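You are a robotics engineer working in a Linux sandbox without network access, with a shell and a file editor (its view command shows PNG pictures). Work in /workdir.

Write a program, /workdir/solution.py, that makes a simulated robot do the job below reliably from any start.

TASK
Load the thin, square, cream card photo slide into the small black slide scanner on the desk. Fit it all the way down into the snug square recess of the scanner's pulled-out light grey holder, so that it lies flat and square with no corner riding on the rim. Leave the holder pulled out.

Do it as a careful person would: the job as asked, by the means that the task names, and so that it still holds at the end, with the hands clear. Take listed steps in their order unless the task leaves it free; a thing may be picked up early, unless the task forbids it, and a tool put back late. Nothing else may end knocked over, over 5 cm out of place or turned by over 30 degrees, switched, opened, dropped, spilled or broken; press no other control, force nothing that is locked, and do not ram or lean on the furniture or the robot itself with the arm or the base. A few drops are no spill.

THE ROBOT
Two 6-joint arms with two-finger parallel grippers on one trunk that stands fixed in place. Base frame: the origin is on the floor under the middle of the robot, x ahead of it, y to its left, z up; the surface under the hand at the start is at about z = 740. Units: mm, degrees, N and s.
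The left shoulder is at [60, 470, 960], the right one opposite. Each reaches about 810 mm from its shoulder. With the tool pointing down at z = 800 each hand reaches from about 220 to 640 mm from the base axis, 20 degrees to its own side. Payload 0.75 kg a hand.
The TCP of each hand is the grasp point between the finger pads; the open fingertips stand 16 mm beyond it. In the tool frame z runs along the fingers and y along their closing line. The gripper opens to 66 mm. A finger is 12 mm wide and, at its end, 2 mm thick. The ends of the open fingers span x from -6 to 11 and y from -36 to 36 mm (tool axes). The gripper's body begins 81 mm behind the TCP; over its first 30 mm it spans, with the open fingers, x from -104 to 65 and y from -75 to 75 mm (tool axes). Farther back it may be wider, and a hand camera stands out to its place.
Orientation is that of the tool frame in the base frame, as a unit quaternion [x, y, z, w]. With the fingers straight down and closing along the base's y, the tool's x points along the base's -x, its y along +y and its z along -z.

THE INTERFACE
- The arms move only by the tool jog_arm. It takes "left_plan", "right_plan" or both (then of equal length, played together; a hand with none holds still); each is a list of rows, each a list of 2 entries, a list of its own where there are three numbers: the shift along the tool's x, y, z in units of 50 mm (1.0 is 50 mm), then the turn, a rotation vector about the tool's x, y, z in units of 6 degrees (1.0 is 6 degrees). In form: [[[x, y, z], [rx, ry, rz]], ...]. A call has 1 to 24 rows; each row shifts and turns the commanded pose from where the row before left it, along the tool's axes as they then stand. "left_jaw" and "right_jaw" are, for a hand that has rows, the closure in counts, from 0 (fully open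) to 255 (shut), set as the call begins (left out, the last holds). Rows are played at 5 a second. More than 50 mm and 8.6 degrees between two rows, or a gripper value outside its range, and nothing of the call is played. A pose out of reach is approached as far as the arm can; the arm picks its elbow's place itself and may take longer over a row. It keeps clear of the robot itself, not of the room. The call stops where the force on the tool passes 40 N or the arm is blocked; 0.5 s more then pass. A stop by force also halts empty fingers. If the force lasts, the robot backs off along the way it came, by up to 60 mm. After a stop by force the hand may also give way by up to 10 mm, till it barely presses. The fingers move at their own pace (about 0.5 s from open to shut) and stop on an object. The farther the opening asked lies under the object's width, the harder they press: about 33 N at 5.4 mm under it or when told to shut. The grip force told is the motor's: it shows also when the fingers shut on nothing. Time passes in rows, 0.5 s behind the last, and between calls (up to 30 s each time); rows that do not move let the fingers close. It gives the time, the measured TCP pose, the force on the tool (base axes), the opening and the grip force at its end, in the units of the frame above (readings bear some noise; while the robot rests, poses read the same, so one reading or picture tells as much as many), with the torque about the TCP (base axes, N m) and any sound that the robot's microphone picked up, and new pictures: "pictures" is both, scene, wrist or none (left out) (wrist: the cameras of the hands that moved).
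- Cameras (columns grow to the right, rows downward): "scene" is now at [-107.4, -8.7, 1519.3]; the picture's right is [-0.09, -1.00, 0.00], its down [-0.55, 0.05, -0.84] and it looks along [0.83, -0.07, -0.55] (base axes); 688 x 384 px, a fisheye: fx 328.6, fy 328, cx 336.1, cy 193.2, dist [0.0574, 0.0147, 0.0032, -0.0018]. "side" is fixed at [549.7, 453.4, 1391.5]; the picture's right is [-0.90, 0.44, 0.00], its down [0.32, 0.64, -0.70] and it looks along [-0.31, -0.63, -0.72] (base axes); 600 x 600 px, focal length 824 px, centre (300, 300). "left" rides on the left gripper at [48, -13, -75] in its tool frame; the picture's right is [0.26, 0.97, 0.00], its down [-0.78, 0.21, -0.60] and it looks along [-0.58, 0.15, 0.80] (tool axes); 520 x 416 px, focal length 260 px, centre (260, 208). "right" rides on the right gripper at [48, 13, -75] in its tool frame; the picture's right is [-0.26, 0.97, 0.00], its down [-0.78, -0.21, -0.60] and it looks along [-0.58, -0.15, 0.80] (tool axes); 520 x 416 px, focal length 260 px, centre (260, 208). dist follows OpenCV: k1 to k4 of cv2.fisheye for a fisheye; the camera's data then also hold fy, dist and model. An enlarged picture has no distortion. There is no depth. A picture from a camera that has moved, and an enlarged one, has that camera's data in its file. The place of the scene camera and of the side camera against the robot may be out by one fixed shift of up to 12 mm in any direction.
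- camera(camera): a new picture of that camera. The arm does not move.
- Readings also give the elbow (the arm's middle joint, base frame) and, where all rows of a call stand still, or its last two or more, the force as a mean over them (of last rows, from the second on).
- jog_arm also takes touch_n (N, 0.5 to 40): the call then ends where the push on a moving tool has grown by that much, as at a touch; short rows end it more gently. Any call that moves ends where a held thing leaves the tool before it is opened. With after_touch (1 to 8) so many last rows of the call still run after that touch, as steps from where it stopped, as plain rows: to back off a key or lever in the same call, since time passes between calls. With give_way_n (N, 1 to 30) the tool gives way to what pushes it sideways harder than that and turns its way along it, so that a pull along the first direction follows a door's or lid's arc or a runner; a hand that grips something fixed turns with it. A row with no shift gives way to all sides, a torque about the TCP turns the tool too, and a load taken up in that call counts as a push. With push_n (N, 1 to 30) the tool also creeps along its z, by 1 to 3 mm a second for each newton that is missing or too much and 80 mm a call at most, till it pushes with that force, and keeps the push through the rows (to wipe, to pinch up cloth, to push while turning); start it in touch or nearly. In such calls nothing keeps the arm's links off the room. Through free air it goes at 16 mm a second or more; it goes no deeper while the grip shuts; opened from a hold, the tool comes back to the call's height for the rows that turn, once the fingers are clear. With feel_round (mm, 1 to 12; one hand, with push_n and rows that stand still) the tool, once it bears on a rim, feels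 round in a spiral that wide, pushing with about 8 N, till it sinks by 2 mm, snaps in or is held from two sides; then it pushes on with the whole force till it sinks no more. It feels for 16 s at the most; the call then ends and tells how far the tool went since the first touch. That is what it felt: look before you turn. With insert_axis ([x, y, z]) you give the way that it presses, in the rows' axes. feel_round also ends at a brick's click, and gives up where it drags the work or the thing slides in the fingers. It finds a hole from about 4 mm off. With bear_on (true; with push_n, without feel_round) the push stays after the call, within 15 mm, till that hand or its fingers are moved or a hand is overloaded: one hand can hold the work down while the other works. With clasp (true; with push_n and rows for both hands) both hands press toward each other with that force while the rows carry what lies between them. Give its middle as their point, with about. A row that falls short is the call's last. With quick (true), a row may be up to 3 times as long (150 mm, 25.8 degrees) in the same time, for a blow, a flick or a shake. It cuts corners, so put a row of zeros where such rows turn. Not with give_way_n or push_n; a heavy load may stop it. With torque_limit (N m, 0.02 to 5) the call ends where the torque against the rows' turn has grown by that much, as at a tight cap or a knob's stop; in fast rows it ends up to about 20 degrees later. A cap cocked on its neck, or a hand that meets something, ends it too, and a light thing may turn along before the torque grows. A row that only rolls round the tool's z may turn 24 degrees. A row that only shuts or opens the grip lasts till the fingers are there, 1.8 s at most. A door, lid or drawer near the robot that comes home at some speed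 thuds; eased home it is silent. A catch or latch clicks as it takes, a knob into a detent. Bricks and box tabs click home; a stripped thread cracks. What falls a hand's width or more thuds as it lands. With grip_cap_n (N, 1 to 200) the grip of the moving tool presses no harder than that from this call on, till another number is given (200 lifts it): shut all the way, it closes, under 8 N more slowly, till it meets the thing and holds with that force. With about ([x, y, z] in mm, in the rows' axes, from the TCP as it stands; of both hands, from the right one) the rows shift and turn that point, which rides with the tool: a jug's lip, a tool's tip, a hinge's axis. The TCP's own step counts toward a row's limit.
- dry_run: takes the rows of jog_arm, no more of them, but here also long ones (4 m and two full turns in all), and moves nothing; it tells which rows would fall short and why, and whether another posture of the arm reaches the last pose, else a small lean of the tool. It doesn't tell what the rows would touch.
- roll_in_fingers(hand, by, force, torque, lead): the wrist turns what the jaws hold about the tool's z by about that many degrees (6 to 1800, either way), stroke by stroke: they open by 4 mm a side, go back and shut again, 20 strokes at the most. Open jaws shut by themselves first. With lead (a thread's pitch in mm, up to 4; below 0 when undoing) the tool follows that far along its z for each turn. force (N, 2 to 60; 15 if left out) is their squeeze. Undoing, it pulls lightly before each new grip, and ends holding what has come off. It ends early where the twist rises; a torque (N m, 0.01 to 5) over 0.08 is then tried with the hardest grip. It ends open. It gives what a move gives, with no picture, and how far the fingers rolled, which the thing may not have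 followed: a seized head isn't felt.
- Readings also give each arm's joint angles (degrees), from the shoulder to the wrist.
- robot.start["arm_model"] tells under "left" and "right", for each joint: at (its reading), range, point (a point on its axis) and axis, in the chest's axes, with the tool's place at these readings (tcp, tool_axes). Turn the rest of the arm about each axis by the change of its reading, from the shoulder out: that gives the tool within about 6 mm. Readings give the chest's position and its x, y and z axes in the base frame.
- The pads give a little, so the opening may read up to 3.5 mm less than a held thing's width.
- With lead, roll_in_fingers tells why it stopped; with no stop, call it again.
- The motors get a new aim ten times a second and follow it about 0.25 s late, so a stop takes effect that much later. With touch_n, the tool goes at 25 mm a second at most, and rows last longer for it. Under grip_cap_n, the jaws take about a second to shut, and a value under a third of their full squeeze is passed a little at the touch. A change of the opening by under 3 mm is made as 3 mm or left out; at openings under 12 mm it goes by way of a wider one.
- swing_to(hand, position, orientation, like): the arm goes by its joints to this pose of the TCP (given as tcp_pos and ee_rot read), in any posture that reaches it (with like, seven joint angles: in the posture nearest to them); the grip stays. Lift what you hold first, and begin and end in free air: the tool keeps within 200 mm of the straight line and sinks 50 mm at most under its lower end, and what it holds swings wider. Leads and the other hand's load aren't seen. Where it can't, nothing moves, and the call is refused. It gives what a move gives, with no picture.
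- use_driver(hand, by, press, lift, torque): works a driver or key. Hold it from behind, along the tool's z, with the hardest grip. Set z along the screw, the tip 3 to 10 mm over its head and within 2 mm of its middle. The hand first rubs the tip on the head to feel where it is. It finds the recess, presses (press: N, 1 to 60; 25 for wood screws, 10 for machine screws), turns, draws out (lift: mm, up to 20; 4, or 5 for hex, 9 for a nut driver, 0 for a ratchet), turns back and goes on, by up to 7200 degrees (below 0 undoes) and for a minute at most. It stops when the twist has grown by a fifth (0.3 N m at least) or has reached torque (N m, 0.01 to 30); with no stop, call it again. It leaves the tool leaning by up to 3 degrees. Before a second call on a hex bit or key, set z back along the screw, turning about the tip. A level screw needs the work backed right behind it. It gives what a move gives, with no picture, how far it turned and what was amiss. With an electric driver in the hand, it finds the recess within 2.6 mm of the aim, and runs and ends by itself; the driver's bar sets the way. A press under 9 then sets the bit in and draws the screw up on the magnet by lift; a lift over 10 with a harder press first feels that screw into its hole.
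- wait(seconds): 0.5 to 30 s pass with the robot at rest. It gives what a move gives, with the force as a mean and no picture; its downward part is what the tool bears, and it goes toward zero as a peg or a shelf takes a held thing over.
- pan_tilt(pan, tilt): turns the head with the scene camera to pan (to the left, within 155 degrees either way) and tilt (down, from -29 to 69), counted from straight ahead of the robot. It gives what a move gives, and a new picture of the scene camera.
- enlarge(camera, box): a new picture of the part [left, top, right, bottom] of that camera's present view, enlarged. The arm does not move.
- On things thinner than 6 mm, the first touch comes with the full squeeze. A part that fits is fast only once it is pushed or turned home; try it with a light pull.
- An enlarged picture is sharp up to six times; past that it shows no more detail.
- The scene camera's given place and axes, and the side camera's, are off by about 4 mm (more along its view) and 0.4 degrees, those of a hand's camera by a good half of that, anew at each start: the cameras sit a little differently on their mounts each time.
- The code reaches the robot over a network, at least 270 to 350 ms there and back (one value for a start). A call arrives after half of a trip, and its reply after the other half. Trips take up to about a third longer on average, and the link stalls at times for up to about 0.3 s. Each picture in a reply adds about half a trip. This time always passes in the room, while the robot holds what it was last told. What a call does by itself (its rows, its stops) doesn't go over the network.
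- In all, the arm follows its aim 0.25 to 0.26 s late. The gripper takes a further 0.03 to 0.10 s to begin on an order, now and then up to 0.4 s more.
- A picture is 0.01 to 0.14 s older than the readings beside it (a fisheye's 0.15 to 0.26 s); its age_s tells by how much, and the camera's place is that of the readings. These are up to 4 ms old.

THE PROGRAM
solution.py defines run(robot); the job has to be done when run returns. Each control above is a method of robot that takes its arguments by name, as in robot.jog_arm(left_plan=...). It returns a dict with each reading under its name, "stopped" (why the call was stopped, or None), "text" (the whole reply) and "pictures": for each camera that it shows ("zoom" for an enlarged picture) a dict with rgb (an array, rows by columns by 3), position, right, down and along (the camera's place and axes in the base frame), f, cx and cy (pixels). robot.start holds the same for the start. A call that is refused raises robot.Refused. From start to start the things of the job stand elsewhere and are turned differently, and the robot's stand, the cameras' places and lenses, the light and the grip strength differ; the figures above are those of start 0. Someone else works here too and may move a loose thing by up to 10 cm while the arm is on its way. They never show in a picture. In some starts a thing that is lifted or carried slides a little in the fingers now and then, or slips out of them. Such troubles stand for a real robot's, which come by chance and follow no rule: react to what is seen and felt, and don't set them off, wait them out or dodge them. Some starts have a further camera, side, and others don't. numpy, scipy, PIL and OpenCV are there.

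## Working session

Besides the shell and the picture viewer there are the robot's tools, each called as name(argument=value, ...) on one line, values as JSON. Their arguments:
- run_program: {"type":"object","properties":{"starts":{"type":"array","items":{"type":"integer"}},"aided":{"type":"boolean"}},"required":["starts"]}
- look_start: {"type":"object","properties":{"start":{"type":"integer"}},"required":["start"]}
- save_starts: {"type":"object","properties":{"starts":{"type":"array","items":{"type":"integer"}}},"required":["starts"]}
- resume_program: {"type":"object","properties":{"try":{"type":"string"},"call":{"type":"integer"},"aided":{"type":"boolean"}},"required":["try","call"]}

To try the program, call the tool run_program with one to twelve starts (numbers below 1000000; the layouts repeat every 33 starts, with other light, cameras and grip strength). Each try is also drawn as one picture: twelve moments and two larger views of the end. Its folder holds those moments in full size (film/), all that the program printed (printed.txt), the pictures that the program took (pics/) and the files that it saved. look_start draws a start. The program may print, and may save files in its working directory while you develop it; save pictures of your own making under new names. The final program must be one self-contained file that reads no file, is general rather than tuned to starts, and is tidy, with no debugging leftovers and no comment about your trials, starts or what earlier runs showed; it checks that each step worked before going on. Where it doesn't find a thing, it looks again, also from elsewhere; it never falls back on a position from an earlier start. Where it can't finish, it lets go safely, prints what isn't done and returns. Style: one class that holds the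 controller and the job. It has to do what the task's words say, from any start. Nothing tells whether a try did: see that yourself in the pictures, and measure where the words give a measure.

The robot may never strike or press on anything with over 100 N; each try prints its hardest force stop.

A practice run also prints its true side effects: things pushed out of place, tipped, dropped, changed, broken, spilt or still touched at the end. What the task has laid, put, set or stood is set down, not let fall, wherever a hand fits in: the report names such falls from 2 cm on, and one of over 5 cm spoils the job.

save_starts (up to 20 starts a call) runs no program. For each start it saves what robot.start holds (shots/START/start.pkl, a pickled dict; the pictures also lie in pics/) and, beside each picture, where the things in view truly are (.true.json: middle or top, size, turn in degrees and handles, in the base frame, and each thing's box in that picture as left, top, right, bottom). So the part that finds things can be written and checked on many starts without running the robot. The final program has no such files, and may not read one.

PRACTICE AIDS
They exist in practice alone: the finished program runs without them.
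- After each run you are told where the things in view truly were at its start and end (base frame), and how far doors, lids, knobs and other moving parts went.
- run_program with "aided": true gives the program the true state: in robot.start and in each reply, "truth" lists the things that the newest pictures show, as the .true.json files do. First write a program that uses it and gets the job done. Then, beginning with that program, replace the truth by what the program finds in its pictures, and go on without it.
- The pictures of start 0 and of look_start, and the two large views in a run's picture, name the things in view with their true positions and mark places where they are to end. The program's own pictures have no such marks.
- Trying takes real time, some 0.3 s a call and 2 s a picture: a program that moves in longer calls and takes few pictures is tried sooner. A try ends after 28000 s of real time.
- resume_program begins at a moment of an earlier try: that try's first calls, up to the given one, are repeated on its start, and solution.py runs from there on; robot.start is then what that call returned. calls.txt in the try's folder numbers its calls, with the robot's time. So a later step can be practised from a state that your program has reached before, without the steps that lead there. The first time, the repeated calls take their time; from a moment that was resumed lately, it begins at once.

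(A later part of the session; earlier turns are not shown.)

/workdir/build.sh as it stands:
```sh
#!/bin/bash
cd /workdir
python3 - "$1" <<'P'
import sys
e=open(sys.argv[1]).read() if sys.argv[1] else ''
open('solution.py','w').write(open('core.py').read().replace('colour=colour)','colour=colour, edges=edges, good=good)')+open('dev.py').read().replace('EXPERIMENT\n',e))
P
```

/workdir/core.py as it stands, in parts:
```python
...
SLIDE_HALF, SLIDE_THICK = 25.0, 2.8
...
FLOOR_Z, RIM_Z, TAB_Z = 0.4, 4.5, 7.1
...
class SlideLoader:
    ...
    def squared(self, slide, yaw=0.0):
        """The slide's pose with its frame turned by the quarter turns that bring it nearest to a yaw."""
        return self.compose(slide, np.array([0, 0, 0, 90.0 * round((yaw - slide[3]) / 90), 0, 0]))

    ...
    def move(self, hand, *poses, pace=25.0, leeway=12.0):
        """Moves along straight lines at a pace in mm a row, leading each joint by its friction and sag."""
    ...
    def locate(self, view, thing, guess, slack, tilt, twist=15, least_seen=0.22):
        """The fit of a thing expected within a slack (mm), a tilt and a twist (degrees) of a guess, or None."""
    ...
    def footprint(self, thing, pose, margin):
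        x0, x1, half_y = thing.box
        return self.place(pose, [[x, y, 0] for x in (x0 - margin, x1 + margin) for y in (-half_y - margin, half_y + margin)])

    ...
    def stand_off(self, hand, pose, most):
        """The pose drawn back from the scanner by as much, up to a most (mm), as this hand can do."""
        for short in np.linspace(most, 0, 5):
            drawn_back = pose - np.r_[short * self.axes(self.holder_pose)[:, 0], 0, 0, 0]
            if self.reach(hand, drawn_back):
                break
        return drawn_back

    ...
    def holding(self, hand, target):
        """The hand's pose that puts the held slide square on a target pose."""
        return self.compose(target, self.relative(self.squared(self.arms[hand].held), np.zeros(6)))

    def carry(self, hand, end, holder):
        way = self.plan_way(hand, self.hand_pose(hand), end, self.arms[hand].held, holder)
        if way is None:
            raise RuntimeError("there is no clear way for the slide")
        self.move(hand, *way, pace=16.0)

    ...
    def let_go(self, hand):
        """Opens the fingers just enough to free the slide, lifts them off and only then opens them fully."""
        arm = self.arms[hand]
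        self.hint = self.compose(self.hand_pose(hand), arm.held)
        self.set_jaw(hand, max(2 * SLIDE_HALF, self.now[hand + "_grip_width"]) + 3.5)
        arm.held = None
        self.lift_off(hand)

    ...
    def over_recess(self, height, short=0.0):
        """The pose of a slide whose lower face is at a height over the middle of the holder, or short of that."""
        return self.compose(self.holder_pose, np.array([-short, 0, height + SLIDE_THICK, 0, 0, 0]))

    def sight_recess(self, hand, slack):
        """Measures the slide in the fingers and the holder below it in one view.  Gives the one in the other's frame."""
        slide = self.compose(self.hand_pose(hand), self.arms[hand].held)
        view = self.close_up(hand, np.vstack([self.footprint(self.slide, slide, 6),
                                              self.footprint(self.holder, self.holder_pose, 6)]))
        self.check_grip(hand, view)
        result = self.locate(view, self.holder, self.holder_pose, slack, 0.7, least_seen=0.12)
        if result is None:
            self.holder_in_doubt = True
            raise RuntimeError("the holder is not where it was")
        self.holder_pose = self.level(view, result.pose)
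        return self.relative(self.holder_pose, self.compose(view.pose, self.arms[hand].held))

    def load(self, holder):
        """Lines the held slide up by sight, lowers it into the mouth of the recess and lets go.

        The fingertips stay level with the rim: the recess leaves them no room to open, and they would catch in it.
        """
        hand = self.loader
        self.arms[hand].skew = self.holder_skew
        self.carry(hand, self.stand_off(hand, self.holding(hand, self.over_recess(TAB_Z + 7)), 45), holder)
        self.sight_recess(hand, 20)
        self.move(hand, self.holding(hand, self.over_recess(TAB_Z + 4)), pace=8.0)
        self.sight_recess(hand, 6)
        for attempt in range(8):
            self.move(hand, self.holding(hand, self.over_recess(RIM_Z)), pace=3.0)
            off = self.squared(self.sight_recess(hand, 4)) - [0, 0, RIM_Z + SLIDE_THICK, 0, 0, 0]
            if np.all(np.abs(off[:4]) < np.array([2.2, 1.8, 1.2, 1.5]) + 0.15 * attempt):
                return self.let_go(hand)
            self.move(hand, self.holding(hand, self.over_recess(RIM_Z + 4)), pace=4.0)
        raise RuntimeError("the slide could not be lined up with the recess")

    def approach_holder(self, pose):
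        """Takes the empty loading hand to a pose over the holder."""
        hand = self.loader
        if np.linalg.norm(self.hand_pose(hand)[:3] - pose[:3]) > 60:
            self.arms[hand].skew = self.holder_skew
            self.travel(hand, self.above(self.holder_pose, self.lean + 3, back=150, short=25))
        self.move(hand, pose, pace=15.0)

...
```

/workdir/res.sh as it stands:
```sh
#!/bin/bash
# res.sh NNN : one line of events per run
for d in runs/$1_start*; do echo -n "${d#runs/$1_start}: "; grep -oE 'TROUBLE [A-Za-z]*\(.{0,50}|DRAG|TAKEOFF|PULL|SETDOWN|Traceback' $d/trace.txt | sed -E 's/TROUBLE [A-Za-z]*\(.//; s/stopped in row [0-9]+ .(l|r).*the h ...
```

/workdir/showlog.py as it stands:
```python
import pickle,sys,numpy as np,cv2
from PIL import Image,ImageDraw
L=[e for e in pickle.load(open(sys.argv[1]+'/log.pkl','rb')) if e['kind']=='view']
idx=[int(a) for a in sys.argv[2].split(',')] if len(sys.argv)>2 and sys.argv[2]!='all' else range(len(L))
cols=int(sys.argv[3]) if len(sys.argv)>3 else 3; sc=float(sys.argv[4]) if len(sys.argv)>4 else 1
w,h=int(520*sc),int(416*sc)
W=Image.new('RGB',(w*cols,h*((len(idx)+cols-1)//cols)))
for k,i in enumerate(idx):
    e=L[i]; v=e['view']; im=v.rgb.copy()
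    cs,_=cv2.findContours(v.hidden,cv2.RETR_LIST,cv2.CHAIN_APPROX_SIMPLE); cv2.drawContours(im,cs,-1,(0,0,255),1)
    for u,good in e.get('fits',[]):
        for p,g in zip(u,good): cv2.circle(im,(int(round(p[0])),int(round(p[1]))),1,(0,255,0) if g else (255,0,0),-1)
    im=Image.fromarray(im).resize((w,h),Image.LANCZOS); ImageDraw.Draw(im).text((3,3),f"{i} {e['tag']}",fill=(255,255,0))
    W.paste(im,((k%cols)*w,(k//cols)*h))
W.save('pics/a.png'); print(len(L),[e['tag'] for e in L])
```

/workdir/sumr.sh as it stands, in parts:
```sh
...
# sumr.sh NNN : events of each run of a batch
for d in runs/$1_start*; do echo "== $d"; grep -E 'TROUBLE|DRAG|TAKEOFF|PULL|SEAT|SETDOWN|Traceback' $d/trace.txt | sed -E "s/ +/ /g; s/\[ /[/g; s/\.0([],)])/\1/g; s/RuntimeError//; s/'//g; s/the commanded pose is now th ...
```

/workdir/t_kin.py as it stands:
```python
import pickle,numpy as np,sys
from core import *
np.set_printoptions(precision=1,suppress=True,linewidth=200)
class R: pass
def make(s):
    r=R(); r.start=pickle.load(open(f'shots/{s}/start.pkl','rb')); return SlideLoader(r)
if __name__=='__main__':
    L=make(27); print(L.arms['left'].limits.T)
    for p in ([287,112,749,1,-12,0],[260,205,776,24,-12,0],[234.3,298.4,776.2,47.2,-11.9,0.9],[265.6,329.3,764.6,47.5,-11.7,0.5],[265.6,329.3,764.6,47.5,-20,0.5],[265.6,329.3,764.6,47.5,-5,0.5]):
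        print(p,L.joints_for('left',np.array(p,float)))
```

```bash
cd /workdir && ./res.sh 037; F='s/ +/ /g; s/\[ /[/g; s/\.0([],)])/\1/g; s/ d\[[^]]*\]//; s/ hand \[[^]]*\]//; s/ elbow.*//'; echo == 188; sed -E "$F" runs/037_start188/trace.txt | grep -B16 -m1 TROUBLE | cut -c1-160; echo == 190;  sed -E "$F" runs/037_start190/trace.txt | tail -32 | grep -vE 'locate slide' | cut -c1-160
```

```text
166: SETDOWN; OFFs 5
167: SETDOWN; OFFs 4
170: DRAG;moved;PULL;DRAG;PULL;DRAG; OFFs 6
172: SETDOWN; OFFs 3
179: DRAG;SETDOWN; OFFs 5
182: SETDOWN; OFFs 4
188: SETDOWN;the holder is not where it was') ['step', 'fetch';SETDOWN;PULL; OFFs 4
189: SETDOWN;slip-r;DRAG;slip-l;DRAG; OFFs 3
190: SETDOWN;moved;PULL; OFFs 5
191: SETDOWN;moved; OFFs 5
192: SETDOWN;moved;SETDOWN; OFFs 4
196: SETDOWN;slip-r;moved;SETDOWN; OFFs 4
== 188
 72.4 [17] locate slide [320. -7.1 741.2 3.4 -0.1 0.1] seen 1.00 sup 0.99 1.00 skew [-2.3 2.1]
 75.4 move l [319.9 -7.2 736.2 3.4 -12. 0. ] err [-0.8 -0.3 3.9 0.1 -0.1 -0.1]
 75.4 touch [-0.8 -0.3 -0.1 0.1 -0.1 -0.1] [-14.03, 26.46, 13.55]
 77.9 jaw 0 49.2 13.1 ([316, -12, 742], -176, 0, [740, 743])
 79.5 move l [319.8 -8.1 748.2 3.6 -12.2 -0.2] err [-0.5 1.7 -1.9 0.1 -0. 0.5]
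 79.5 [18] locate slide [320. -6.4 747.8 3.5 -0.1 -0.2] seen 0.81 sup 0.99 1.00
 79.5 HELD [1.3 0.2 1.2 -0.2 12.1 -0.4]
 83.2 move l [387.4 53.5 776.1 -0.5 -12.1 0.4] err [0.7 0.6 -1. -0.1 -0.1 -0.2]
 83.2 [19] locate slide [389. 54.1 776.7 -0.6 -0.1 -0.1] seen 0.81 sup 1.00 1.00
 83.2 HELD [1.3 0.2 1.2 -0.1 12.2 -0.4]
 83.2 [19] locate holder [436.5 53.4 758.9 -0.9 0.2 -0.1] seen 0.47 sup 0.97 1.00 skew [-2.2 2.8]
 83.2 OFF [-47.5 -0. 17.6 0.3 -0.3 -0.1] F [10.31, -17.3, -6.28] ([386, 51, 776], -180, 2, [774, 778])
 86.4 move l [435.5 53.2 771.6 -0.9 -12.2 0.4] err [1.2 0.9 0.4 0. -0.3 0.1]
 86.4 [20] locate slide [437.6 54.2 773.6 -0.8 -0.3 0.3] seen 0.81 sup 1.00 1.00
 86.4 HELD [1.4 0.2 1. 0. 12.2 -0.1]
 86.4 [20] locate holder None
 86.4 TROUBLE RuntimeError('the holder is not where it was') ['step', 'fetch', 'load', 'sight_recess', 'sight_recess'] ([435, 51, 773], 180, 2, [771, 775])
== 190
 112.8 move l [476.2 50.2 769.1 1.2 -12. -0.4] err [-0.5 -1.3 -0.9 -0.2 -0. 0.3]
 112.8 HELD [2.5 0.2 1. -179.9 -12. -0.4]
 112.8 [28] locate holder [478.3 50.5 763.4 1.1 -0.1 -0. ] seen 0.54 sup 0.99 1.00 skew [2.2 0.5]
 112.8 OFF [-0.7 -1.1 6.4 179.9 -0.1 -0.2] F [1.99, -1.42, 4.57] ([479, 49, 769], 0, 2, [766, 771])
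 115.5 jaw 53.5 53.5 0.6 ([481, 50, 765], -2, 0, [763, 766])
 117.9 move l [477.5 50.3 791.6 1. -12.2 -0. ] err [-0.7 -0.2 -0.1 0.1 -0. 0.1]
 120.0 jaw 66.0 66.0 0.1 ([481, 50, 765], -2, 0, [763, 766])
 121.8 move l [439.9 49.8 802.5 1.1 -12. 0. ] err [-0.6 -0.3 -0.5 0.2 -0.2 -0. ]
 121.8 [29] locate holder [486. 50.9 762.2 0.8 -0.8 -0.1] seen 1.00 sup 1.00 1.00 skew [2.2 0.2]
 121.8 SEAT [-6.3 -0.2 3.6 -1.2 1.9 0.1] pushed 5.0 ([481, 50, 765], -2, 0, [763, 766])
 121.8 PULL 0.0 -4.952280832805562
 124.2 move l [423.2 50.2 791.5 0.8 -12. -0. ] err [0.9 -0.1 -0. 0.2 0.2 -0.1]
 126.2 move l [423.2 50.2 761.5 0.8 -12. -0. ] err [0.6 0.1 -0.8 0.3 0.1 -0.2]
 128.7 jaw 0 39.7 12.9 ([481, 50, 765], -2, 0, [763, 766])
 130.4 move l [419.1 50.4 760.8 0.9 -11.9 -0.1] err [0.3 0.2 -0. 0.1 -0.1 -0. ]
 132.4 jaw 66.0 65.7 0.0 ([476, 50, 765], -2, 0, [763, 766])
 134.7 move l [419.4 50.8 782.8 1. -12. -0.1] err [0.3 -0.7 0.6 0.1 -0. 0.1]
 136.8 jaw 66.0 65.7 0.1 ([476, 50, 765], -2, 0, [763, 766])
 141.2 swing l [421.4 50.2 907.9 0.8 -15. -0. ] 
 141.2 [30] spot holder left ['0.92 [477.6 50.9 758.5 0.2]']
 141.2 [31] locate holder [477.8 51. 758.4 0.2 -1.3 0.1] seen 1.00 sup 1.00 1.00 skew [2.1 1.5]
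 144.9 move l [422.5 50.6 835.3 0.3 -12. 0. ] err [-0.2 -0.5 -0.2 0.1 0.1 0.1]
 144.9 [32] locate holder [477.3 51.1 758.6 0.6 0.9 -0. ] seen 1.00 sup 1.00 1.00 skew [2.2 0.7]
 147.4 move l [436.5 50.7 793.7 0.6 -12. 0. ] err [-0.7 1. -0.6 -0.2 0. -0.1]
 147.4 [33] locate holder [480.4 51.2 761.2 0.8 0.3 0. ] seen 0.99 sup 1.00 1.00 skew [2.1 0.4]
 149.6 move l [442.3 50.7 800.5 0.8 -12. 0. ] err [-0.7 0.1 -0.1 -0.1 -0. 0.2]
 149.6 [34] locate holder [480. 51. 761.6 0.7 -0.1 -0.1] seen 1.00 sup 0.99 1.00 skew [2.2 0.5]
 149.6 SEAT [-6. -0.1 3.4 -1.1 2. 0.2] pushed -0.3 ([476, 50, 765], -2, 0, [763, 766])
 155.5 swing l [340. 376. 990. 0. 0. 0.] 
```

```bash
cd /workdir && F='s/ +/ /g; s/\[ /[/g; s/\.0([],)])/\1/g; s/ d\[[^]]*\]//; s/ hand \[[^]]*\]//; s/ elbow.*//'; echo == 190;  sed -E "$F" runs/037_start190/trace.txt | grep -E 'OFF|locate holder|move l' | awk '$1>95 && $1<113' | cut -c1-150; echo == 188; sed -E "$F" runs/037_start188/trace.txt | grep -E 'locate holder' | head -4 | cut -c1-150; python3 showlog.py runs/037_start188 19,20 2 1.1 >/dev/null
```

```text
== 190
 98.9 move l [433. 50. 777.2 1.2 -12.1 -0.3] err [-0.6 -0.7 0.1 0.1 -0.1 -0. ]
 98.9 [24] locate holder [481. 51.5 762.1 1.5 0.1 0.1] seen 0.52 sup 0.99 1.00 skew [1.9 -0.8]
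 98.9 OFF [-46.7 -1. 16.6 179.8 0.2 0.1] F [15.57, -20.52, -5.75] ([436, 49, 777], 0, 1, [776, 779])
 102.0 move l [479.1 51.2 774.6 1.5 -12.1 -0.3] err [-0.7 -0.5 -0.3 0.1 0. -0. ]
 102.0 [25] locate holder [478.8 50.2 762.5 1.4 -0. 0.1] seen 0.35 sup 0.95 1.00 skew [1.8 -0.8]
 102.0 OFF [2. 0.7 13.2 -179.8 -0. 0.3] F [-19.05, 19.75, 1.9] ([482, 51, 775], 0, 1, [773, 776])
 104.5 move l [476.7 49.8 768.3 1.4 -12. -0.2] err [-0.6 0.6 -1.9 0.3 0.1 0.2]
 104.5 [26] locate holder [479. 50.2 763.3 1.3 -0.8 -0.2] seen 0.52 sup 0.99 1.00 skew [2. 0.1]
 104.5 OFF [-0.4 0.7 4.3 -179.6 -0.9 -0.5] F [2.02, -1.56, 4.95] ([479, 51, 767], 0, 1, [765, 769])
 107.0 move l [476.5 50. 773.2 1.4 -12. -0.4] err [0.5 0.2 0.1 0.2 -0. -0.2]
 108.7 move l [476.5 50. 769.2 1.4 -12. -0.4] err [0.2 0.6 -1.5 -0. 0.1 0.1]
 108.7 [27] locate holder [478.5 50.5 763.3 1.2 -0.3 -0.1] seen 0.53 sup 0.99 1.00 skew [2.1 0.4]
 108.7 OFF [0.2 0.4 5.8 -179.9 -0.4 -0.1] F [-3.91, 3.83, 4.41] ([480, 51, 768], 0, 1, [766, 770])
 111.1 move l [476.2 50.2 773.1 1.2 -12. -0.4] err [1.5 -0.5 -0.6 0.3 -0. -0.1]
 112.8 move l [476.2 50.2 769.1 1.2 -12. -0.4] err [-0.5 -1.3 -0.9 -0.2 -0. 0.3]
 112.8 [28] locate holder [478.3 50.5 763.4 1.1 -0.1 -0. ] seen 0.54 sup 0.99 1.00 skew [2.2 0.5]
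 112.8 OFF [-0.7 -1.1 6.4 179.9 -0.1 -0.2] F [1.99, -1.42, 4.57] ([479, 49, 769], 0, 2, [766, 771])
== 188
 6.0 [2] locate holder [441. 60.4 759.2 -0.1 -3.1 2.6] seen 1.00 sup 0.96 1.00 skew [-2.6 3.1]
 10.4 [3] locate holder [434.1 52.9 758.5 -0.4 0.8 -0.2] seen 1.00 sup 0.97 1.00 skew [-2.5 2.3]
 12.9 [4] locate holder [433.9 53.1 761.1 -0.6 -0.7 -0.2] seen 1.00 sup 0.94 1.00 skew [-2.3 3. ]
 83.2 [19] locate holder [436.5 53.4 758.9 -0.9 0.2 -0.1] seen 0.47 sup 0.97 1.00 skew [-2.2 2.8]
```

View /workdir/pics/a.png

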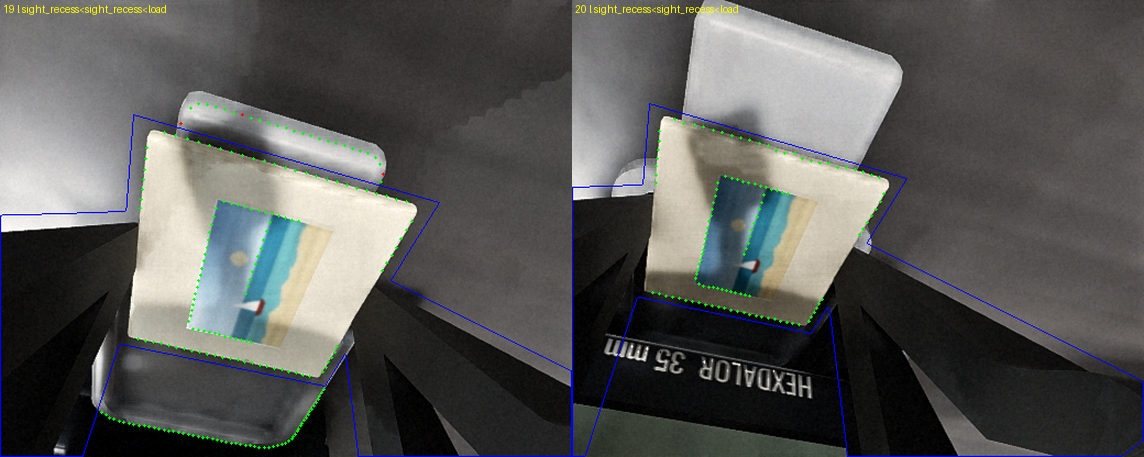

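```bash
cd /workdir && python3 - <<'P'
import pickle
L=pickle.load(open('/workdir/runs/037_start190/log.pkl','rb'))
for i in range(24,30):
    e=L[i]; print(i,[(t['name'][-8:],t.get('centre') or t.get('top'),t.get('yaw')) for t in e['truth'] if 'well' in t['name'] or 'beach' in t['name']])
P
python3 showlog.py runs/037_start190 25,28,29 3 0.85 >/dev/null
```

```text
24 [('ch slide', [436.0, 49.0, 777.0], 0.0), ('der well', [480.0, 50.0, 762.0], -90.0)]
25 [('ch slide', [482.0, 51.0, 775.0], 0.0), ('der well', [480.0, 50.0, 762.0], -90.0)]
26 [('ch slide', [479.0, 51.0, 767.0], 0.0), ('der well', [480.0, 50.0, 762.0], -90.0)]
27 [('ch slide', [480.0, 51.0, 768.0], 0.0), ('der well', [480.0, 50.0, 762.0], -90.0)]
28 [('ch slide', [479.0, 49.0, 769.0], 0.0), ('der well', [480.0, 50.0, 762.0], -90.0)]
29 [('ch slide', [481.0, 50.0, 765.0], -2.0), ('der well', [487.0, 50.0, 762.0], -90.0)]
```

View /workdir/pics/a.png

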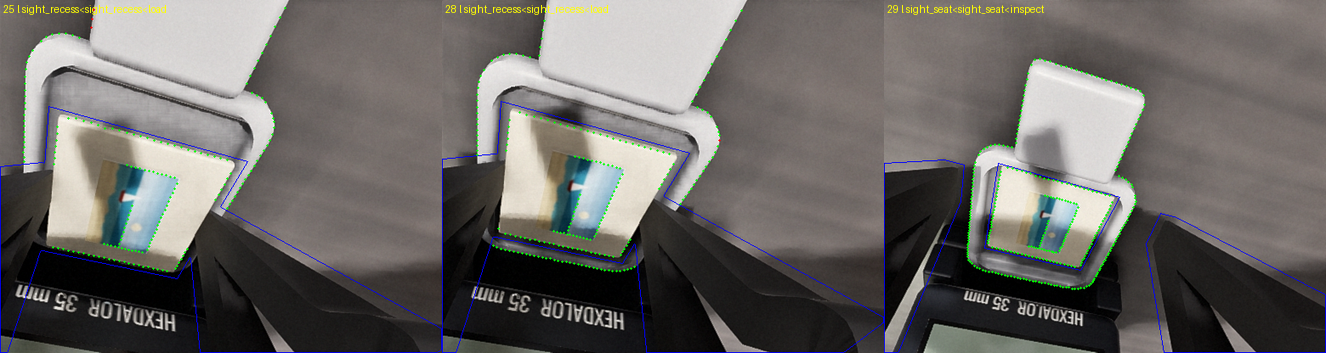

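```bash
cd /workdir && python3 - <<'P'
s=open('core.py').read()
def rep(old,new):
    global s
    assert s.count(old)==1,(s.count(old),old)
    s=s.replace(old,new)
def between(a,b): return s[s.index(a):s.index(b)]
rep(between("    def load(self, holder):","    def approach_holder(self, pose):"),'''    def load(self, holder):
        """Lines the held slide up by sight, lowers it to the mouth of the recess and lets go.

        The fingertips stay just above the rim: the recess leaves them no room to open, and they would catch in it.
        """
        hand = self.loader
        self.arms[hand].skew = self.holder_skew
        self.carry(hand, self.stand_off(hand, self.holding(hand, self.over_recess(TAB_Z + 9)), 45), holder)
        self.sight_recess(hand, 20)
        self.move(hand, self.holding(hand, self.over_recess(TAB_Z + 9)), pace=8.0)
        self.sight_recess(hand, 6)
        for attempt in range(8):
            for height in (RIM_Z + 6.0, RIM_Z + 1.5):
                self.move(hand, self.holding(hand, self.over_recess(height)), pace=3.0)
                off = self.squared(self.sight_recess(hand, 4)) - [0, 0, height + SLIDE_THICK, 0, 0, 0]
            if np.all(np.abs(off[:4]) < np.array([2.2, 1.6, 1.5, 1.5]) + 0.15 * attempt):
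                return self.let_go(hand)
        raise RuntimeError("the slide could not be lined up with the recess")

''')
open('core.py','w').write(s)
P
./build.sh; python3 -c "import solution"
```

```text
(no output)
```

run_program(starts=[188,190,192,191,168,169,174,175,178,180], aided=true)

```text
start 188: the program ran to its end; ended at 110 s after 65 calls; force stops 0; side effects: none; picture: runs/038_start188/film.png
truly, at the start (base frame, mm): beach slide middle [509.0, -175.0, 741.0], turned 152.0 degrees; slide scanner holder well top [430.0, 50.0, 762.0], turned -90.0 degrees; slide scanner power button middle [520.0, 80.0, 851.0], slid to -0.0 (shut 0.0, open 3.0); slide scanner scan button middle [520.0, 20.0, 851.0], slid to -0.0 (shut 0.0, open 3.0); slide scanner holder middle [412.0, 50.0, 764.0], slid to 85.0 (shut 0.0, open 85.0); slide scanner middle [525.0, 50.0, 795.0], turned -90.0 degrees; wireless memory key middle [528.0, 250.0, 747.0], turned -90.0 degrees; slide scanner cord middle [661.0, 141.0, 784.0]
truly, at the end (base frame, mm): beach slide middle [430.0, 50.0, 765.0], turned -180.0 degrees; slide scanner holder well top [430.0, 50.0, 762.0], turned -90.0 degrees; wireless memory key middle [528.0, 250.0, 747.0], turned -90.0 degrees; slide scanner power button middle [520.0, 80.0, 851.0], slid to -0.0 (shut 0.0, open 3.0); slide scanner holder middle [412.0, 50.0, 764.0], slid to 84.9 (shut 0.0, open 85.0); slide scanner scan button middle [520.0, 20.0, 851.0], slid to -0.0 (shut 0.0, open 3.0); slide scanner middle [525.0, 50.0, 795.0], turned -90.0 degrees; slide scanner cord middle [661.0, 141.0, 784.0]
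truly, parts that move: slide scanner power button slides from 0 (shut) to 3 (open) mm: -0 at the start, -0 to -0 on the way, -0 at the end; slide scanner scan button slides from 0 (shut) to 3 (open) mm: -0 at the start, -0 to -0 on the way, -0 at the end; slide scanner holder slides from 0 (shut) to 85 (open) mm: 85 at the start, 84.9 to 85 on the way, 84.9 at the end
The slide lies flat and square in the recess.

start 190: the program ran to its end; ended at 109 s after 66 calls; force stops 0; side effects: none; picture: runs/038_start190/film.png
truly, at the start (base frame, mm): beach slide middle [558.0, -131.0, 741.0], turned 45.0 degrees; slide scanner holder well top [480.0, 50.0, 762.0], turned -90.0 degrees; slide scanner power button middle [570.0, 80.0, 851.0], slid to -0.0 (shut 0.0, open 3.0); slide scanner holder middle [462.0, 50.0, 764.0], slid to 85.0 (shut 0.0, open 85.0); slide scanner scan button middle [570.0, 20.0, 851.0], slid to -0.0 (shut 0.0, open 3.0); slide scanner middle [575.0, 50.0, 795.0], turned -90.0 degrees; wireless memory key middle [467.0, 250.0, 747.0], turned -90.0 degrees; slide scanner cord middle [711.0, 142.0, 784.0]; slide scanner plug middle [770.0, 200.0, 753.0], turned -90.0 degrees
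truly, at the end (base frame, mm): beach slide middle [480.0, 50.0, 765.0], turned 0.0 degrees; slide scanner holder well top [480.0, 50.0, 762.0], turned -90.0 degrees; wireless memory key middle [467.0, 250.0, 747.0], turned -90.0 degrees; slide scanner power button middle [570.0, 80.0, 851.0], slid to -0.0 (shut 0.0, open 3.0); slide scanner holder middle [462.0, 50.0, 764.0], slid to 85.0 (shut 0.0, open 85.0); slide scanner scan button middle [570.0, 20.0, 851.0], slid to -0.0 (shut 0.0, open 3.0); slide scanner middle [575.0, 50.0, 795.0], turned -90.0 degrees
truly, parts that move: slide scanner power button slides from 0 (shut) to 3 (open) mm: -0 at the start, -0 to -0 on the way, -0 at the end; slide scanner holder slides from 0 (shut) to 85 (open) mm: 85 at the start, 85 to 85 on the way, 85 at the end; slide scanner scan button slides from 0 (shut) to 3 (open) mm: -0 at the start, -0 to -0 on the way, -0 at the end
The slide lies flat and square in the recess.

start 192: the program ran to its end; ended at 211 s after 116 calls; force stops 0; side effects: none; picture: runs/038_start192/film.png
truly, at the start (base frame, mm): beach slide middle [229.0, 51.0, 741.0], turned -91.0 degrees; slide scanner holder well top [269.0, 339.0, 762.0], turned -45.0 degrees; slide scanner power button middle [311.0, 424.0, 851.0], slid to -0.0 (shut 0.0, open 3.0); slide scanner scan button middle [354.0, 382.0, 851.0], slid to -0.0 (shut 0.0, open 3.0); slide scanner middle [336.0, 407.0, 795.0], turned -45.0 degrees; slide scanner cord middle [367.0, 567.0, 784.0]; slide scanner holder middle [256.0, 327.0, 764.0], slid to 85.0 (shut 0.0, open 85.0); slide scanner plug middle [368.0, 651.0, 753.0], turned -45.0 degrees
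truly, at the end (base frame, mm): beach slide middle [270.0, 339.0, 765.0], turned -45.0 degrees; slide scanner holder well top [269.0, 339.0, 762.0], turned -45.0 degrees; slide scanner scan button middle [354.0, 382.0, 851.0], slid to -0.0 (shut 0.0, open 3.0); slide scanner power button middle [311.0, 424.0, 851.0], slid to -0.0 (shut 0.0, open 3.0); slide scanner middle [336.0, 407.0, 795.0], turned -45.0 degrees; slide scanner holder middle [256.0, 327.0, 764.0], slid to 85.0 (shut 0.0, open 85.0); slide scanner cord middle [367.0, 567.0, 784.0]; slide scanner plug middle [368.0, 651.0, 753.0], turned -45.0 degrees
truly, parts that move: slide scanner power button slides from 0 (shut) to 3 (open) mm: -0 at the start, -0 to -0 on the way, -0 at the end; slide scanner scan button slides from 0 (shut) to 3 (open) mm: -0 at the start, -0 to -0 on the way, -0 at the end; slide scanner holder slides from 0 (shut) to 85 (open) mm: 85 at the start, 85 to 85 on the way, 85 at the end
Trouble: stopped in row 11 (left hand): the held thing left the tool; the commanded pose is now the measured one
Trouble: stopped in row 5 (left hand): the held thing left the tool; the commanded pose is now the measured one
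The slide lies flat and square in the recess.

start 191: the program ran to its end; ended at 102 s after 62 calls; force stops 0; side effects: none; picture: runs/038_start191/film.png
truly, at the start (base frame, mm): beach slide middle [416.0, -76.0, 741.0], turned -28.0 degrees; slide scanner holder well top [430.0, 50.0, 762.0], turned -90.0 degrees; slide scanner power button middle [520.0, 80.0, 851.0], slid to -0.0 (shut 0.0, open 3.0); slide scanner holder middle [412.0, 50.0, 764.0], slid to 85.0 (shut 0.0, open 85.0); slide scanner scan button middle [520.0, 20.0, 851.0], slid to -0.0 (shut 0.0, open 3.0); wireless memory key middle [380.0, 177.0, 747.0], turned -90.0 degrees; slide scanner middle [525.0, 50.0, 795.0], turned -90.0 degrees
truly, at the end (base frame, mm): beach slide middle [430.0, 50.0, 765.0], turned 0.0 degrees; slide scanner holder well top [431.0, 51.0, 762.0], turned -90.0 degrees; wireless memory key middle [380.0, 177.0, 747.0], turned -90.0 degrees; slide scanner power button middle [520.0, 80.0, 851.0], slid to -0.0 (shut 0.0, open 3.0); slide scanner holder middle [413.0, 51.0, 764.0], slid to 84.1 (shut 0.0, open 85.0); slide scanner scan button middle [520.0, 20.0, 851.0], slid to -0.0 (shut 0.0, open 3.0); slide scanner middle [525.0, 50.0, 795.0], turned -90.0 degrees; slide scanner cord middle [661.0, 141.0, 784.0]
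truly, parts that move: slide scanner power button slides from 0 (shut) to 3 (open) mm: -0 at the start, -0 to -0 on the way, -0 at the end; slide scanner holder slides from 0 (shut) to 85 (open) mm: 85 at the start, 84.1 to 85 on the way, 84.1 at the end; slide scanner scan button slides from 0 (shut) to 3 (open) mm: -0 at the start, -0 to -0 on the way, -0 at the end
The slide lies flat and square in the recess.

start 168: the program ran to its end; ended at 156 s after 96 calls; force stops 0; side effects: none; picture: runs/038_start168/film.png
truly, at the start (base frame, mm): beach slide middle [323.0, -167.0, 741.0], turned -166.0 degrees; slide scanner holder well top [480.0, 100.0, 762.0], turned -90.0 degrees; slide scanner power button middle [570.0, 130.0, 851.0], slid to -0.0 (shut 0.0, open 3.0); slide scanner holder middle [462.0, 100.0, 764.0], slid to 85.0 (shut 0.0, open 85.0); slide scanner scan button middle [570.0, 70.0, 851.0], slid to -0.0 (shut 0.0, open 3.0); slide scanner middle [575.0, 100.0, 795.0], turned -90.0 degrees; wireless memory key middle [253.0, 300.0, 747.0], turned -90.0 degrees
truly, at the end (base frame, mm): beach slide middle [480.0, 99.0, 765.0], turned 180.0 degrees; slide scanner holder well top [480.0, 100.0, 762.0], turned -90.0 degrees; wireless memory key middle [253.0, 300.0, 747.0], turned -90.0 degrees; slide scanner power button middle [570.0, 130.0, 851.0], slid to -0.0 (shut 0.0, open 3.0); slide scanner holder middle [462.0, 100.0, 764.0], slid to 85.0 (shut 0.0, open 85.0); slide scanner scan button middle [570.0, 70.0, 851.0], slid to -0.0 (shut 0.0, open 3.0); slide scanner middle [575.0, 100.0, 795.0], turned -90.0 degrees
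truly, parts that move: slide scanner power button slides from 0 (shut) to 3 (open) mm: -0 at the start, -0 to -0 on the way, -0 at the end; slide scanner holder slides from 0 (shut) to 85 (open) mm: 85 at the start, 85 to 85 on the way, 85 at the end; slide scanner scan button slides from 0 (shut) to 3 (open) mm: -0 at the start, -0 to -0 on the way, -0 at the end
Trouble: the holder is not where it was
The slide lies flat and square in the recess.

start 169: the program ran to its end; ended at 103 s after 62 calls; force stops 0; side effects: none; picture: runs/038_start169/film.png
truly, at the start (base frame, mm): beach slide middle [340.0, -150.0, 741.0], turned -167.0 degrees; slide scanner holder well top [430.0, 50.0, 762.0], turned -90.0 degrees; slide scanner power button middle [520.0, 80.0, 851.0], slid to -0.0 (shut 0.0, open 3.0); slide scanner scan button middle [520.0, 20.0, 851.0], slid to -0.0 (shut 0.0, open 3.0); slide scanner holder middle [412.0, 50.0, 764.0], slid to 85.0 (shut 0.0, open 85.0); slide scanner middle [525.0, 50.0, 795.0], turned -90.0 degrees; wireless memory key middle [223.0, 250.0, 747.0], turned -90.0 degrees
truly, at the end (base frame, mm): beach slide middle [430.0, 50.0, 765.0], turned 180.0 degrees; slide scanner holder well top [430.0, 49.0, 762.0], turned -89.0 degrees; wireless memory key middle [223.0, 250.0, 747.0], turned -90.0 degrees; slide scanner power button middle [520.0, 80.0, 851.0], slid to -0.0 (shut 0.0, open 3.0); slide scanner holder middle [412.0, 49.0, 764.0], slid to 84.9 (shut 0.0, open 85.0); slide scanner scan button middle [520.0, 20.0, 851.0], slid to -0.0 (shut 0.0, open 3.0); slide scanner middle [525.0, 50.0, 795.0], turned -89.0 degrees; slide scanner cord middle [661.0, 142.0, 784.0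]
truly, parts that move: slide scanner power button slides from 0 (shut) to 3 (open) mm: -0 at the start, -0 to -0 on the way, -0 at the end; slide scanner scan button slides from 0 (shut) to 3 (open) mm: -0 at the start, -0 to -0 on the way, -0 at the end; slide scanner holder slides from 0 (shut) to 85 (open) mm: 85 at the start, 84.9 to 85 on the way, 84.9 at the end
The slide lies flat and square in the recess.

start 174: the program ran to its end; ended at 121 s after 70 calls; force stops 0; side effects: none; picture: runs/038_start174/film.png
truly, at the start (base frame, mm): beach slide middle [238.0, -220.0, 741.0], turned 105.0 degrees; slide scanner holder well top [430.0, 50.0, 762.0], turned -90.0 degrees; slide scanner power button middle [520.0, 80.0, 851.0], slid to -0.0 (shut 0.0, open 3.0); slide scanner scan button middle [520.0, 20.0, 851.0], slid to -0.0 (shut 0.0, open 3.0); slide scanner holder middle [412.0, 50.0, 764.0], slid to 85.0 (shut 0.0, open 85.0); slide scanner middle [525.0, 50.0, 795.0], turned -90.0 degrees; wireless memory key middle [310.0, 250.0, 747.0], turned -90.0 degrees; slide scanner cord middle [661.0, 141.0, 784.0]
truly, at the end (base frame, mm): beach slide middle [430.0, 50.0, 765.0], turned 91.0 degrees; slide scanner holder well top [431.0, 50.0, 762.0], turned -90.0 degrees; wireless memory key middle [310.0, 250.0, 747.0], turned -90.0 degrees; slide scanner power button middle [520.0, 80.0, 851.0], slid to -0.0 (shut 0.0, open 3.0); slide scanner holder middle [413.0, 50.0, 764.0], slid to 83.7 (shut 0.0, open 85.0); slide scanner scan button middle [520.0, 20.0, 851.0], slid to -0.0 (shut 0.0, open 3.0); slide scanner middle [525.0, 50.0, 795.0], turned -90.0 degrees; slide scanner cord middle [660.0,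 142.0, 784.0]
truly, parts that move: slide scanner power button slides from 0 (shut) to 3 (open) mm: -0 at the start, -0 to -0 on the way, -0 at the end; slide scanner scan button slides from 0 (shut) to 3 (open) mm: -0 at the start, -0 to -0 on the way, -0 at the end; slide scanner holder slides from 0 (shut) to 85 (open) mm: 85 at the start, 83.7 to 85 on the way, 83.7 at the end
Trouble: the slide is no longer where it was
The slide lies flat and square in the recess.

start 175: the program ran to its end; ended at 106 s after 66 calls; force stops 0; side effects: none; picture: runs/038_start175/film.png
truly, at the start (base frame, mm): beach slide middle [327.0, -97.0, 741.0], turned 145.0 degrees; slide scanner holder well top [430.0, 100.0, 762.0], turned -90.0 degrees; slide scanner power button middle [520.0, 130.0, 851.0], slid to -0.0 (shut 0.0, open 3.0); slide scanner scan button middle [520.0, 70.0, 851.0], slid to -0.0 (shut 0.0, open 3.0); slide scanner holder middle [412.0, 100.0, 764.0], slid to 85.0 (shut 0.0, open 85.0); slide scanner middle [525.0, 100.0, 795.0], turned -90.0 degrees; wireless memory key middle [270.0, 300.0, 747.0], turned -90.0 degrees; slide scanner cord middle [661.0, 191.0, 784.0]
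truly, at the end (base frame, mm): beach slide middle [431.0, 100.0, 765.0], turned 180.0 degrees; slide scanner holder well top [431.0, 100.0, 762.0], turned -90.0 degrees; wireless memory key middle [270.0, 300.0, 747.0], turned -90.0 degrees; slide scanner power button middle [520.0, 130.0, 851.0], slid to -0.0 (shut 0.0, open 3.0); slide scanner holder middle [413.0, 100.0, 764.0], slid to 84.1 (shut 0.0, open 85.0); slide scanner scan button middle [520.0, 70.0, 851.0], slid to -0.0 (shut 0.0, open 3.0); slide scanner middle [525.0, 100.0, 795.0], turned -90.0 degrees; slide scanner cord middle [661.0, 191.0, 784.0]
truly, parts that move: slide scanner power button slides from 0 (shut) to 3 (open) mm: -0 at the start, -0 to -0 on the way, -0 at the end; slide scanner scan button slides from 0 (shut) to 3 (open) mm: -0 at the start, -0 to -0 on the way, -0 at the end; slide scanner holder slides from 0 (shut) to 85 (open) mm: 85 at the start, 84.1 to 85 on the way, 84.1 at the end
The slide lies flat and square in the recess.

start 178: the program ran to its end; ended at 136 s after 81 calls; force stops 0; side effects: none; picture: runs/038_start178/film.png
truly, at the start (base frame, mm): beach slide middle [473.0, -81.0, 741.0], turned -167.0 degrees; slide scanner holder well top [480.0, 100.0, 762.0], turned -90.0 degrees; slide scanner holder middle [462.0, 100.0, 764.0], slid to 85.0 (shut 0.0, open 85.0); slide scanner power button middle [570.0, 130.0, 851.0], slid to -0.0 (shut 0.0, open 3.0); slide scanner scan button middle [570.0, 70.0, 851.0], slid to -0.0 (shut 0.0, open 3.0); slide scanner middle [575.0, 100.0, 795.0], turned -90.0 degrees; wireless memory key middle [596.0, 300.0, 747.0], turned -90.0 degrees; slide scanner cord middle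 [711.0, 191.0, 784.0]
truly, at the end (base frame, mm): beach slide middle [479.0, 100.0, 765.0], turned -180.0 degrees; slide scanner holder well top [480.0, 100.0, 762.0], turned -90.0 degrees; wireless memory key middle [596.0, 300.0, 747.0], turned -90.0 degrees; slide scanner power button middle [570.0, 130.0, 851.0], slid to -0.0 (shut 0.0, open 3.0); slide scanner holder middle [462.0, 100.0, 764.0], slid to 85.0 (shut 0.0, open 85.0); slide scanner scan button middle [570.0, 70.0, 851.0], slid to -0.0 (shut 0.0, open 3.0); slide scanner middle [575.0, 100.0, 795.0], turned -90.0 degrees
truly, parts that move: slide scanner holder slides from 0 (shut) to 85 (open) mm: 85 at the start, 85 to 85 on the way, 85 at the end; slide scanner power button slides from 0 (shut) to 3 (open) mm: -0 at the start, -0 to -0 on the way, -0 at the end; slide scanner scan button slides from 0 (shut) to 3 (open) mm: -0 at the start, -0 to -0 on the way, -0 at the end
Trouble: stopped in row 7 (right hand): the held thing left the tool; the commanded pose is now the measured one
The slide lies flat and square in the recess.

start 180: the program ran to its end; ended at 108 s after 66 calls; force stops 0; side effects: none; picture: runs/038_start180/film.png
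truly, at the start (base frame, mm): beach slide middle [358.0, -208.0, 741.0], turned 57.0 degrees; slide scanner holder well top [430.0, 50.0, 762.0], turned -90.0 degrees; slide scanner scan button middle [520.0, 20.0, 851.0], slid to -0.0 (shut 0.0, open 3.0); slide scanner power button middle [520.0, 80.0, 851.0], slid to -0.0 (shut 0.0, open 3.0); slide scanner holder middle [412.0, 50.0, 764.0], slid to 85.0 (shut 0.0, open 85.0); wireless memory key middle [380.0, 128.0, 747.0], turned -90.0 degrees; slide scanner middle [525.0, 50.0, 795.0], turned -90.0 degrees
truly, at the end (base frame, mm): beach slide middle [430.0, 49.0, 765.0], turned 90.0 degrees; slide scanner holder well top [430.0, 50.0, 762.0], turned -90.0 degrees; wireless memory key middle [380.0, 128.0, 747.0], turned -90.0 degrees; slide scanner power button middle [520.0, 80.0, 851.0], slid to -0.0 (shut 0.0, open 3.0); slide scanner holder middle [412.0, 50.0, 764.0], slid to 85.0 (shut 0.0, open 85.0); slide scanner scan button middle [520.0, 20.0, 851.0], slid to -0.0 (shut 0.0, open 3.0); slide scanner middle [525.0, 50.0, 795.0], turned -90.0 degrees; slide scanner cord middle [661.0, 142.0, 784.0]
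truly, parts that move: slide scanner scan button slides from 0 (shut) to 3 (open) mm: -0 at the start, -0 to -0 on the way, -0 at the end; slide scanner power button slides from 0 (shut) to 3 (open) mm: -0 at the start, -0 to -0 on the way, -0 at the end; slide scanner holder slides from 0 (shut) to 85 (open) mm: 85 at the start, 85 to 85 on the way, 85 at the end
The slide lies flat and square in the recess.
```

```bash
cd /workdir && ./res.sh 038; for d in runs/038_start*; do echo -n "${d#runs/038_start}: "; grep OFF $d/trace.txt | tail -n +2 | sed -E 's/.*OFF \[ *([^]]*)\].*/\1/' | awk '{printf "(%s %s %s) ",$1,$2,$3}'; echo; done; F='s/ +/ /g; s/\[ /[/g; s/\.0([],)])/\1/g; s/ d\[[^]]*\]//; s/ hand \[[^]]*\]//; s/ elbow.*//'; echo == 168; sed -E "$F" runs/038_start168/trace.txt | grep -B10 -m1 TROUBLE | cut -c1-160; grep -h 'locate holder' runs/03[678]_start*/trace.txt | grep -oE 'seen [0-9.]+' | sort | uniq -c | head -12 | tr '\n' ' '
```

```text
168: SETDOWN;the holder is not where it was') ['step', 'fetch';SETDOWN; OFFs 5
169: SETDOWN; OFFs 4
174: moved;SETDOWN; OFFs 4
175: SETDOWN; OFFs 6
178: SETDOWN;slip-r;SETDOWN; OFFs 4
180: SETDOWN; OFFs 6
188: SETDOWN; OFFs 6
190: SETDOWN; OFFs 6
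191: SETDOWN; OFFs 4
192: SETDOWN;slip-l;DRAG;slip-l; OFFs 4
168: (-46.7 1.1 18.3) (0.8 6.1 18.2) (0.1 1.2 13.9) (0.2 -1. 8.9) 
169: (1.7 1.1 19.5) (1.3 0.8 9.6) (0.3 0.4 7.7) 
174: (1.4 2.4 19.4) (1.3 0.6 12.1) (-1.4 0.4 8.2) 
175: (0.4 1. 20.6) (1. 0.3 9.1) (-1.2 0.4 6.6) (0.1 -0.8 13.9) (0.1 0.2 7.8) 
178: (0.7 1.7 18.8) (1.1 0.1 12.) (-1.3 0. 8.2) 
180: (1.5 1.5 15.9) (-0.5 1.6 12.9) (-1.2 2. 7.8) (1.2 0.5 15.2) (-0.2 -1.3 8.3) 
188: (2.2 0.1 15.9) (0.5 0.3 11.9) (-0.1 0.3 6.6) (1.7 -0.1 14.4) (-0.2 -0.1 7.3) 
190: (1.8 2. 16.1) (0.7 1.1 14.6) (0.1 1.3 6.6) (1.1 0.2 14.4) (0.6 -0.2 9.2) 
191: (2.4 -0.9 18.1) (-0.7 -0.6 13.5) (-1. -0.6 7.9) 
192: (0.3 -0.4 17.4) (0.2 -2.1 13.8) (0.4 -1.5 8.6) 
== 168
 75.1 HELD [0.5 0.2 1.2 0. 12.1 -0.1]
 78.9 move l [438. 107.9 778.2 5. -12.1 0.2] err [-1. 0.6 -0.3 0.2 0.1 0.2]
 78.9 [19] locate slide [437.3 109. 778.9 5.4 0.2 0.4] seen 0.82 sup 1.00 1.00
 78.9 HELD [0.5 0.1 1.2 0.1 12.3 0.1]
 78.9 [19] locate holder [483.4 112.6 760.8 5.2 0.1 0. ] seen 0.46 sup 0.96 1.00 skew [2. -3.1]
 78.9 OFF [-46.2 0.6 18. 0.2 0.1 0.4] F [14.62, -15.59, -6.81] ([436, 101, 778], -180, 1, [776, 780])
 82.0 move l [483.2 112.4 778.5 5.1 -12.3 -0.1] err [0.4 -0.4 1. 0. -0. 0. ]
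 82.0 [20] locate slide [483.6 112.2 780.7 5.3 -0. 0.2] seen 0.82 sup 1.00 1.00
 82.0 HELD [0.6 0.1 1.1 0.2 12.3 0.2]
 82.0 [20] locate holder None
 82.0 TROUBLE RuntimeError('the holder is not where it was') ['step', 'fetch', 'load', 'sight_recess', 'sight_recess'] ([483, 105, 780], -180, 1, [778, 782])
      1 seen 0.22       3 seen 0.23       1 seen 0.24       2 seen 0.26       2 seen 0.27       2 seen 0.29       3 seen 0.30       3 seen 0.31       2 seen 0.32      11 seen 0.33       6 seen 0.34       7 seen 0.35 
```

```bash
cd /workdir && cat > t_replay.py <<'E'
import pickle,sys,glob,cv2,numpy as np
from t_kin import make
C=make(0)
def view_of(e,c):
    v=e['view']; colour=v.rgb.astype(np.float32)
    v.channels=(cv2.GaussianBlur(colour.mean(axis=2),(0,0),0.7),cv2.GaussianBlur(colour[...,0]-colour[...,2],(0,0),1.0))
    v.hidden=np.unpackbits(c['hidden'])[:colour.shape[0]*colour.shape[1]].reshape(colour.shape[:2]); v.position,v.axes=c['cam']
    return v
if __name__=='__main__':
  for d in sorted(glob.glob('runs/038_start*')):
    L=pickle.load(open(d+'/log.pkl','rb'))
    for i,e in enumerate(L):
        for c in e['calls']:
            if c['name']=='holder' and c['slack']==6:
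                v=view_of(e,c); out=[]
                for slack in (6,12,20):
                    r=C.locate(v,C.holder,c['guess'],slack,c['tilt'],**c['k'])
                    out.append(None if r is None else f"{(r.pose-c['guess'])[:4]} {r.seen:.2f} {r.support:.2f}")
                print(d[-3:],i,*out,sep=' | ')
E
python3 t_replay.py
```

```text
168 | 20 | None | [-2.1 -4.9  0.5  0.3] 0.24 0.66 | None
168 | 33 | [-0.8 -4.7  1.1  0.2] 0.23 0.98 | [-0.7 -4.6  1.2  0.2] 0.23 0.98 | [-0.7 -4.6  1.2  0.2] 0.23 1.00
169 | 20 | [-3.2 -0.   1.   0.2] 0.23 1.00 | [-3.3 -0.   1.   0.2] 0.23 1.00 | [-3.3 -0.   1.   0.2] 0.23 1.00
174 | 24 | [-2.7 -2.1 -0.1  0.2] 0.29 0.98 | [-2.7 -2.1 -0.1  0.2] 0.29 0.98 | [-2.7 -2.1 -0.1  0.2] 0.29 0.98
175 | 20 | [-2.7 -0.1  0.5  0.1] 0.30 1.00 | [-2.7 -0.1  0.5  0.1] 0.30 1.00 | [-2.7 -0.1  0.5  0.1] 0.30 1.00
178 | 26 | [-2.4 -1.6  0.5  0.2] 0.24 1.00 | [-2.4 -1.6  0.5  0.2] 0.24 1.00 | [-2.4 -1.6  0.5  0.2] 0.24 1.00
180 | 20 | [-3.1 -1.7  2.5  0.5] 0.23 1.00 | [-3.1 -1.7  2.5  0.5] 0.23 1.00 | [-3.1 -1.7  2.5  0.5] 0.23 1.00
188 | 20 | [-2.6  0.1  1.2  0.3] 0.32 1.00 | [-2.6  0.1  1.2  0.3] 0.32 1.00 | [-2.6  0.1  1.2  0.3] 0.32 1.00
190 | 21 | [-2.2 -1.5  0.6 -0. ] 0.30 0.95 | [-2.2 -1.5  0.7 -0. ] 0.30 0.95 | [-2.2 -1.5  0.7 -0. ] 0.30 0.95
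191 | 20 | [-3.1  0.3  0.8  0.2] 0.35 1.00 | [-3.1  0.3  0.8  0.3] 0.35 1.00 | [-3.1  0.3  0.8  0.3] 0.35 1.00
192 | 36 | [ 0.2 -0.6  0.6  0.4] 0.27 0.98 | [ 0.2 -0.6  0.6  0.4] 0.27 0.98 | [ 0.2 -0.6  0.6  0.5] 0.27 0.98
```

```bash
cd /workdir && python3 showlog.py runs/038_start168 20,33,34 3 0.85 >/dev/null
```

```text
(no output)
```

View /workdir/pics/a.png

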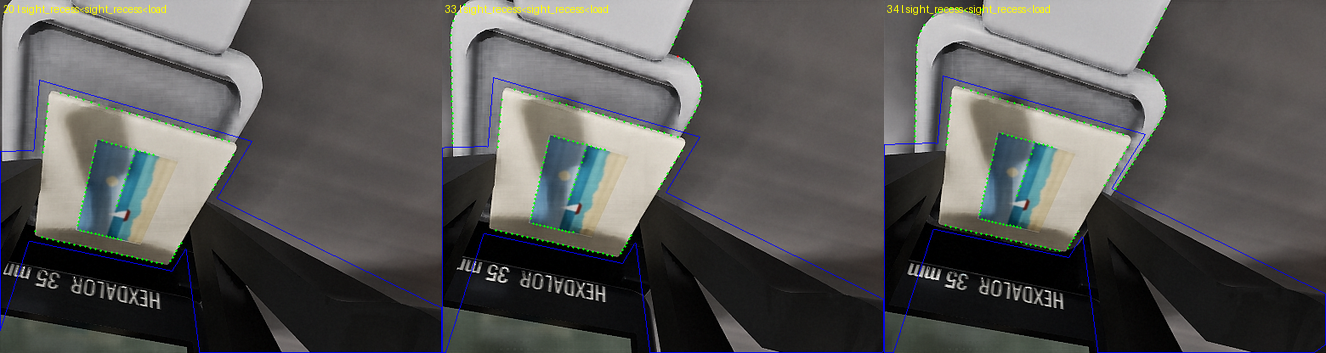

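```bash
cd /workdir && python3 - <<'P'
s=open('core.py').read()
def rep(old,new):
    global s
    assert s.count(old)==1,(s.count(old),old)
    s=s.replace(old,new)
rep('''                                              self.footprint(self.holder, self.holder_pose, 6)]))''','''                                              self.footprint(self.holder, self.holder_pose, 4 + slack / 1.5)]))''')
rep('''        self.move(hand, self.holding(hand, self.over_recess(TAB_Z + 9)), pace=8.0)
        self.sight_recess(hand, 6)
''','''        self.move(hand, self.holding(hand, self.over_recess(TAB_Z + 9, 8)), pace=8.0)
        self.sight_recess(hand, 12)
''')
rep("off = self.squared(self.sight_recess(hand, 4))","off = self.squared(self.sight_recess(hand, 6))")
open('core.py','w').write(s)
P
./build.sh; python3 -c "import solution"; awk 'length>120{print FNR": "length}' core.py | tr '\n' ' '
```

```text
116: 121 384: 122 431: 122 465: 124 509: 125 548: 121 558: 125 715: 123 742: 126 760: 123 764: 130 793: 134 904: 123 986: 121 
```

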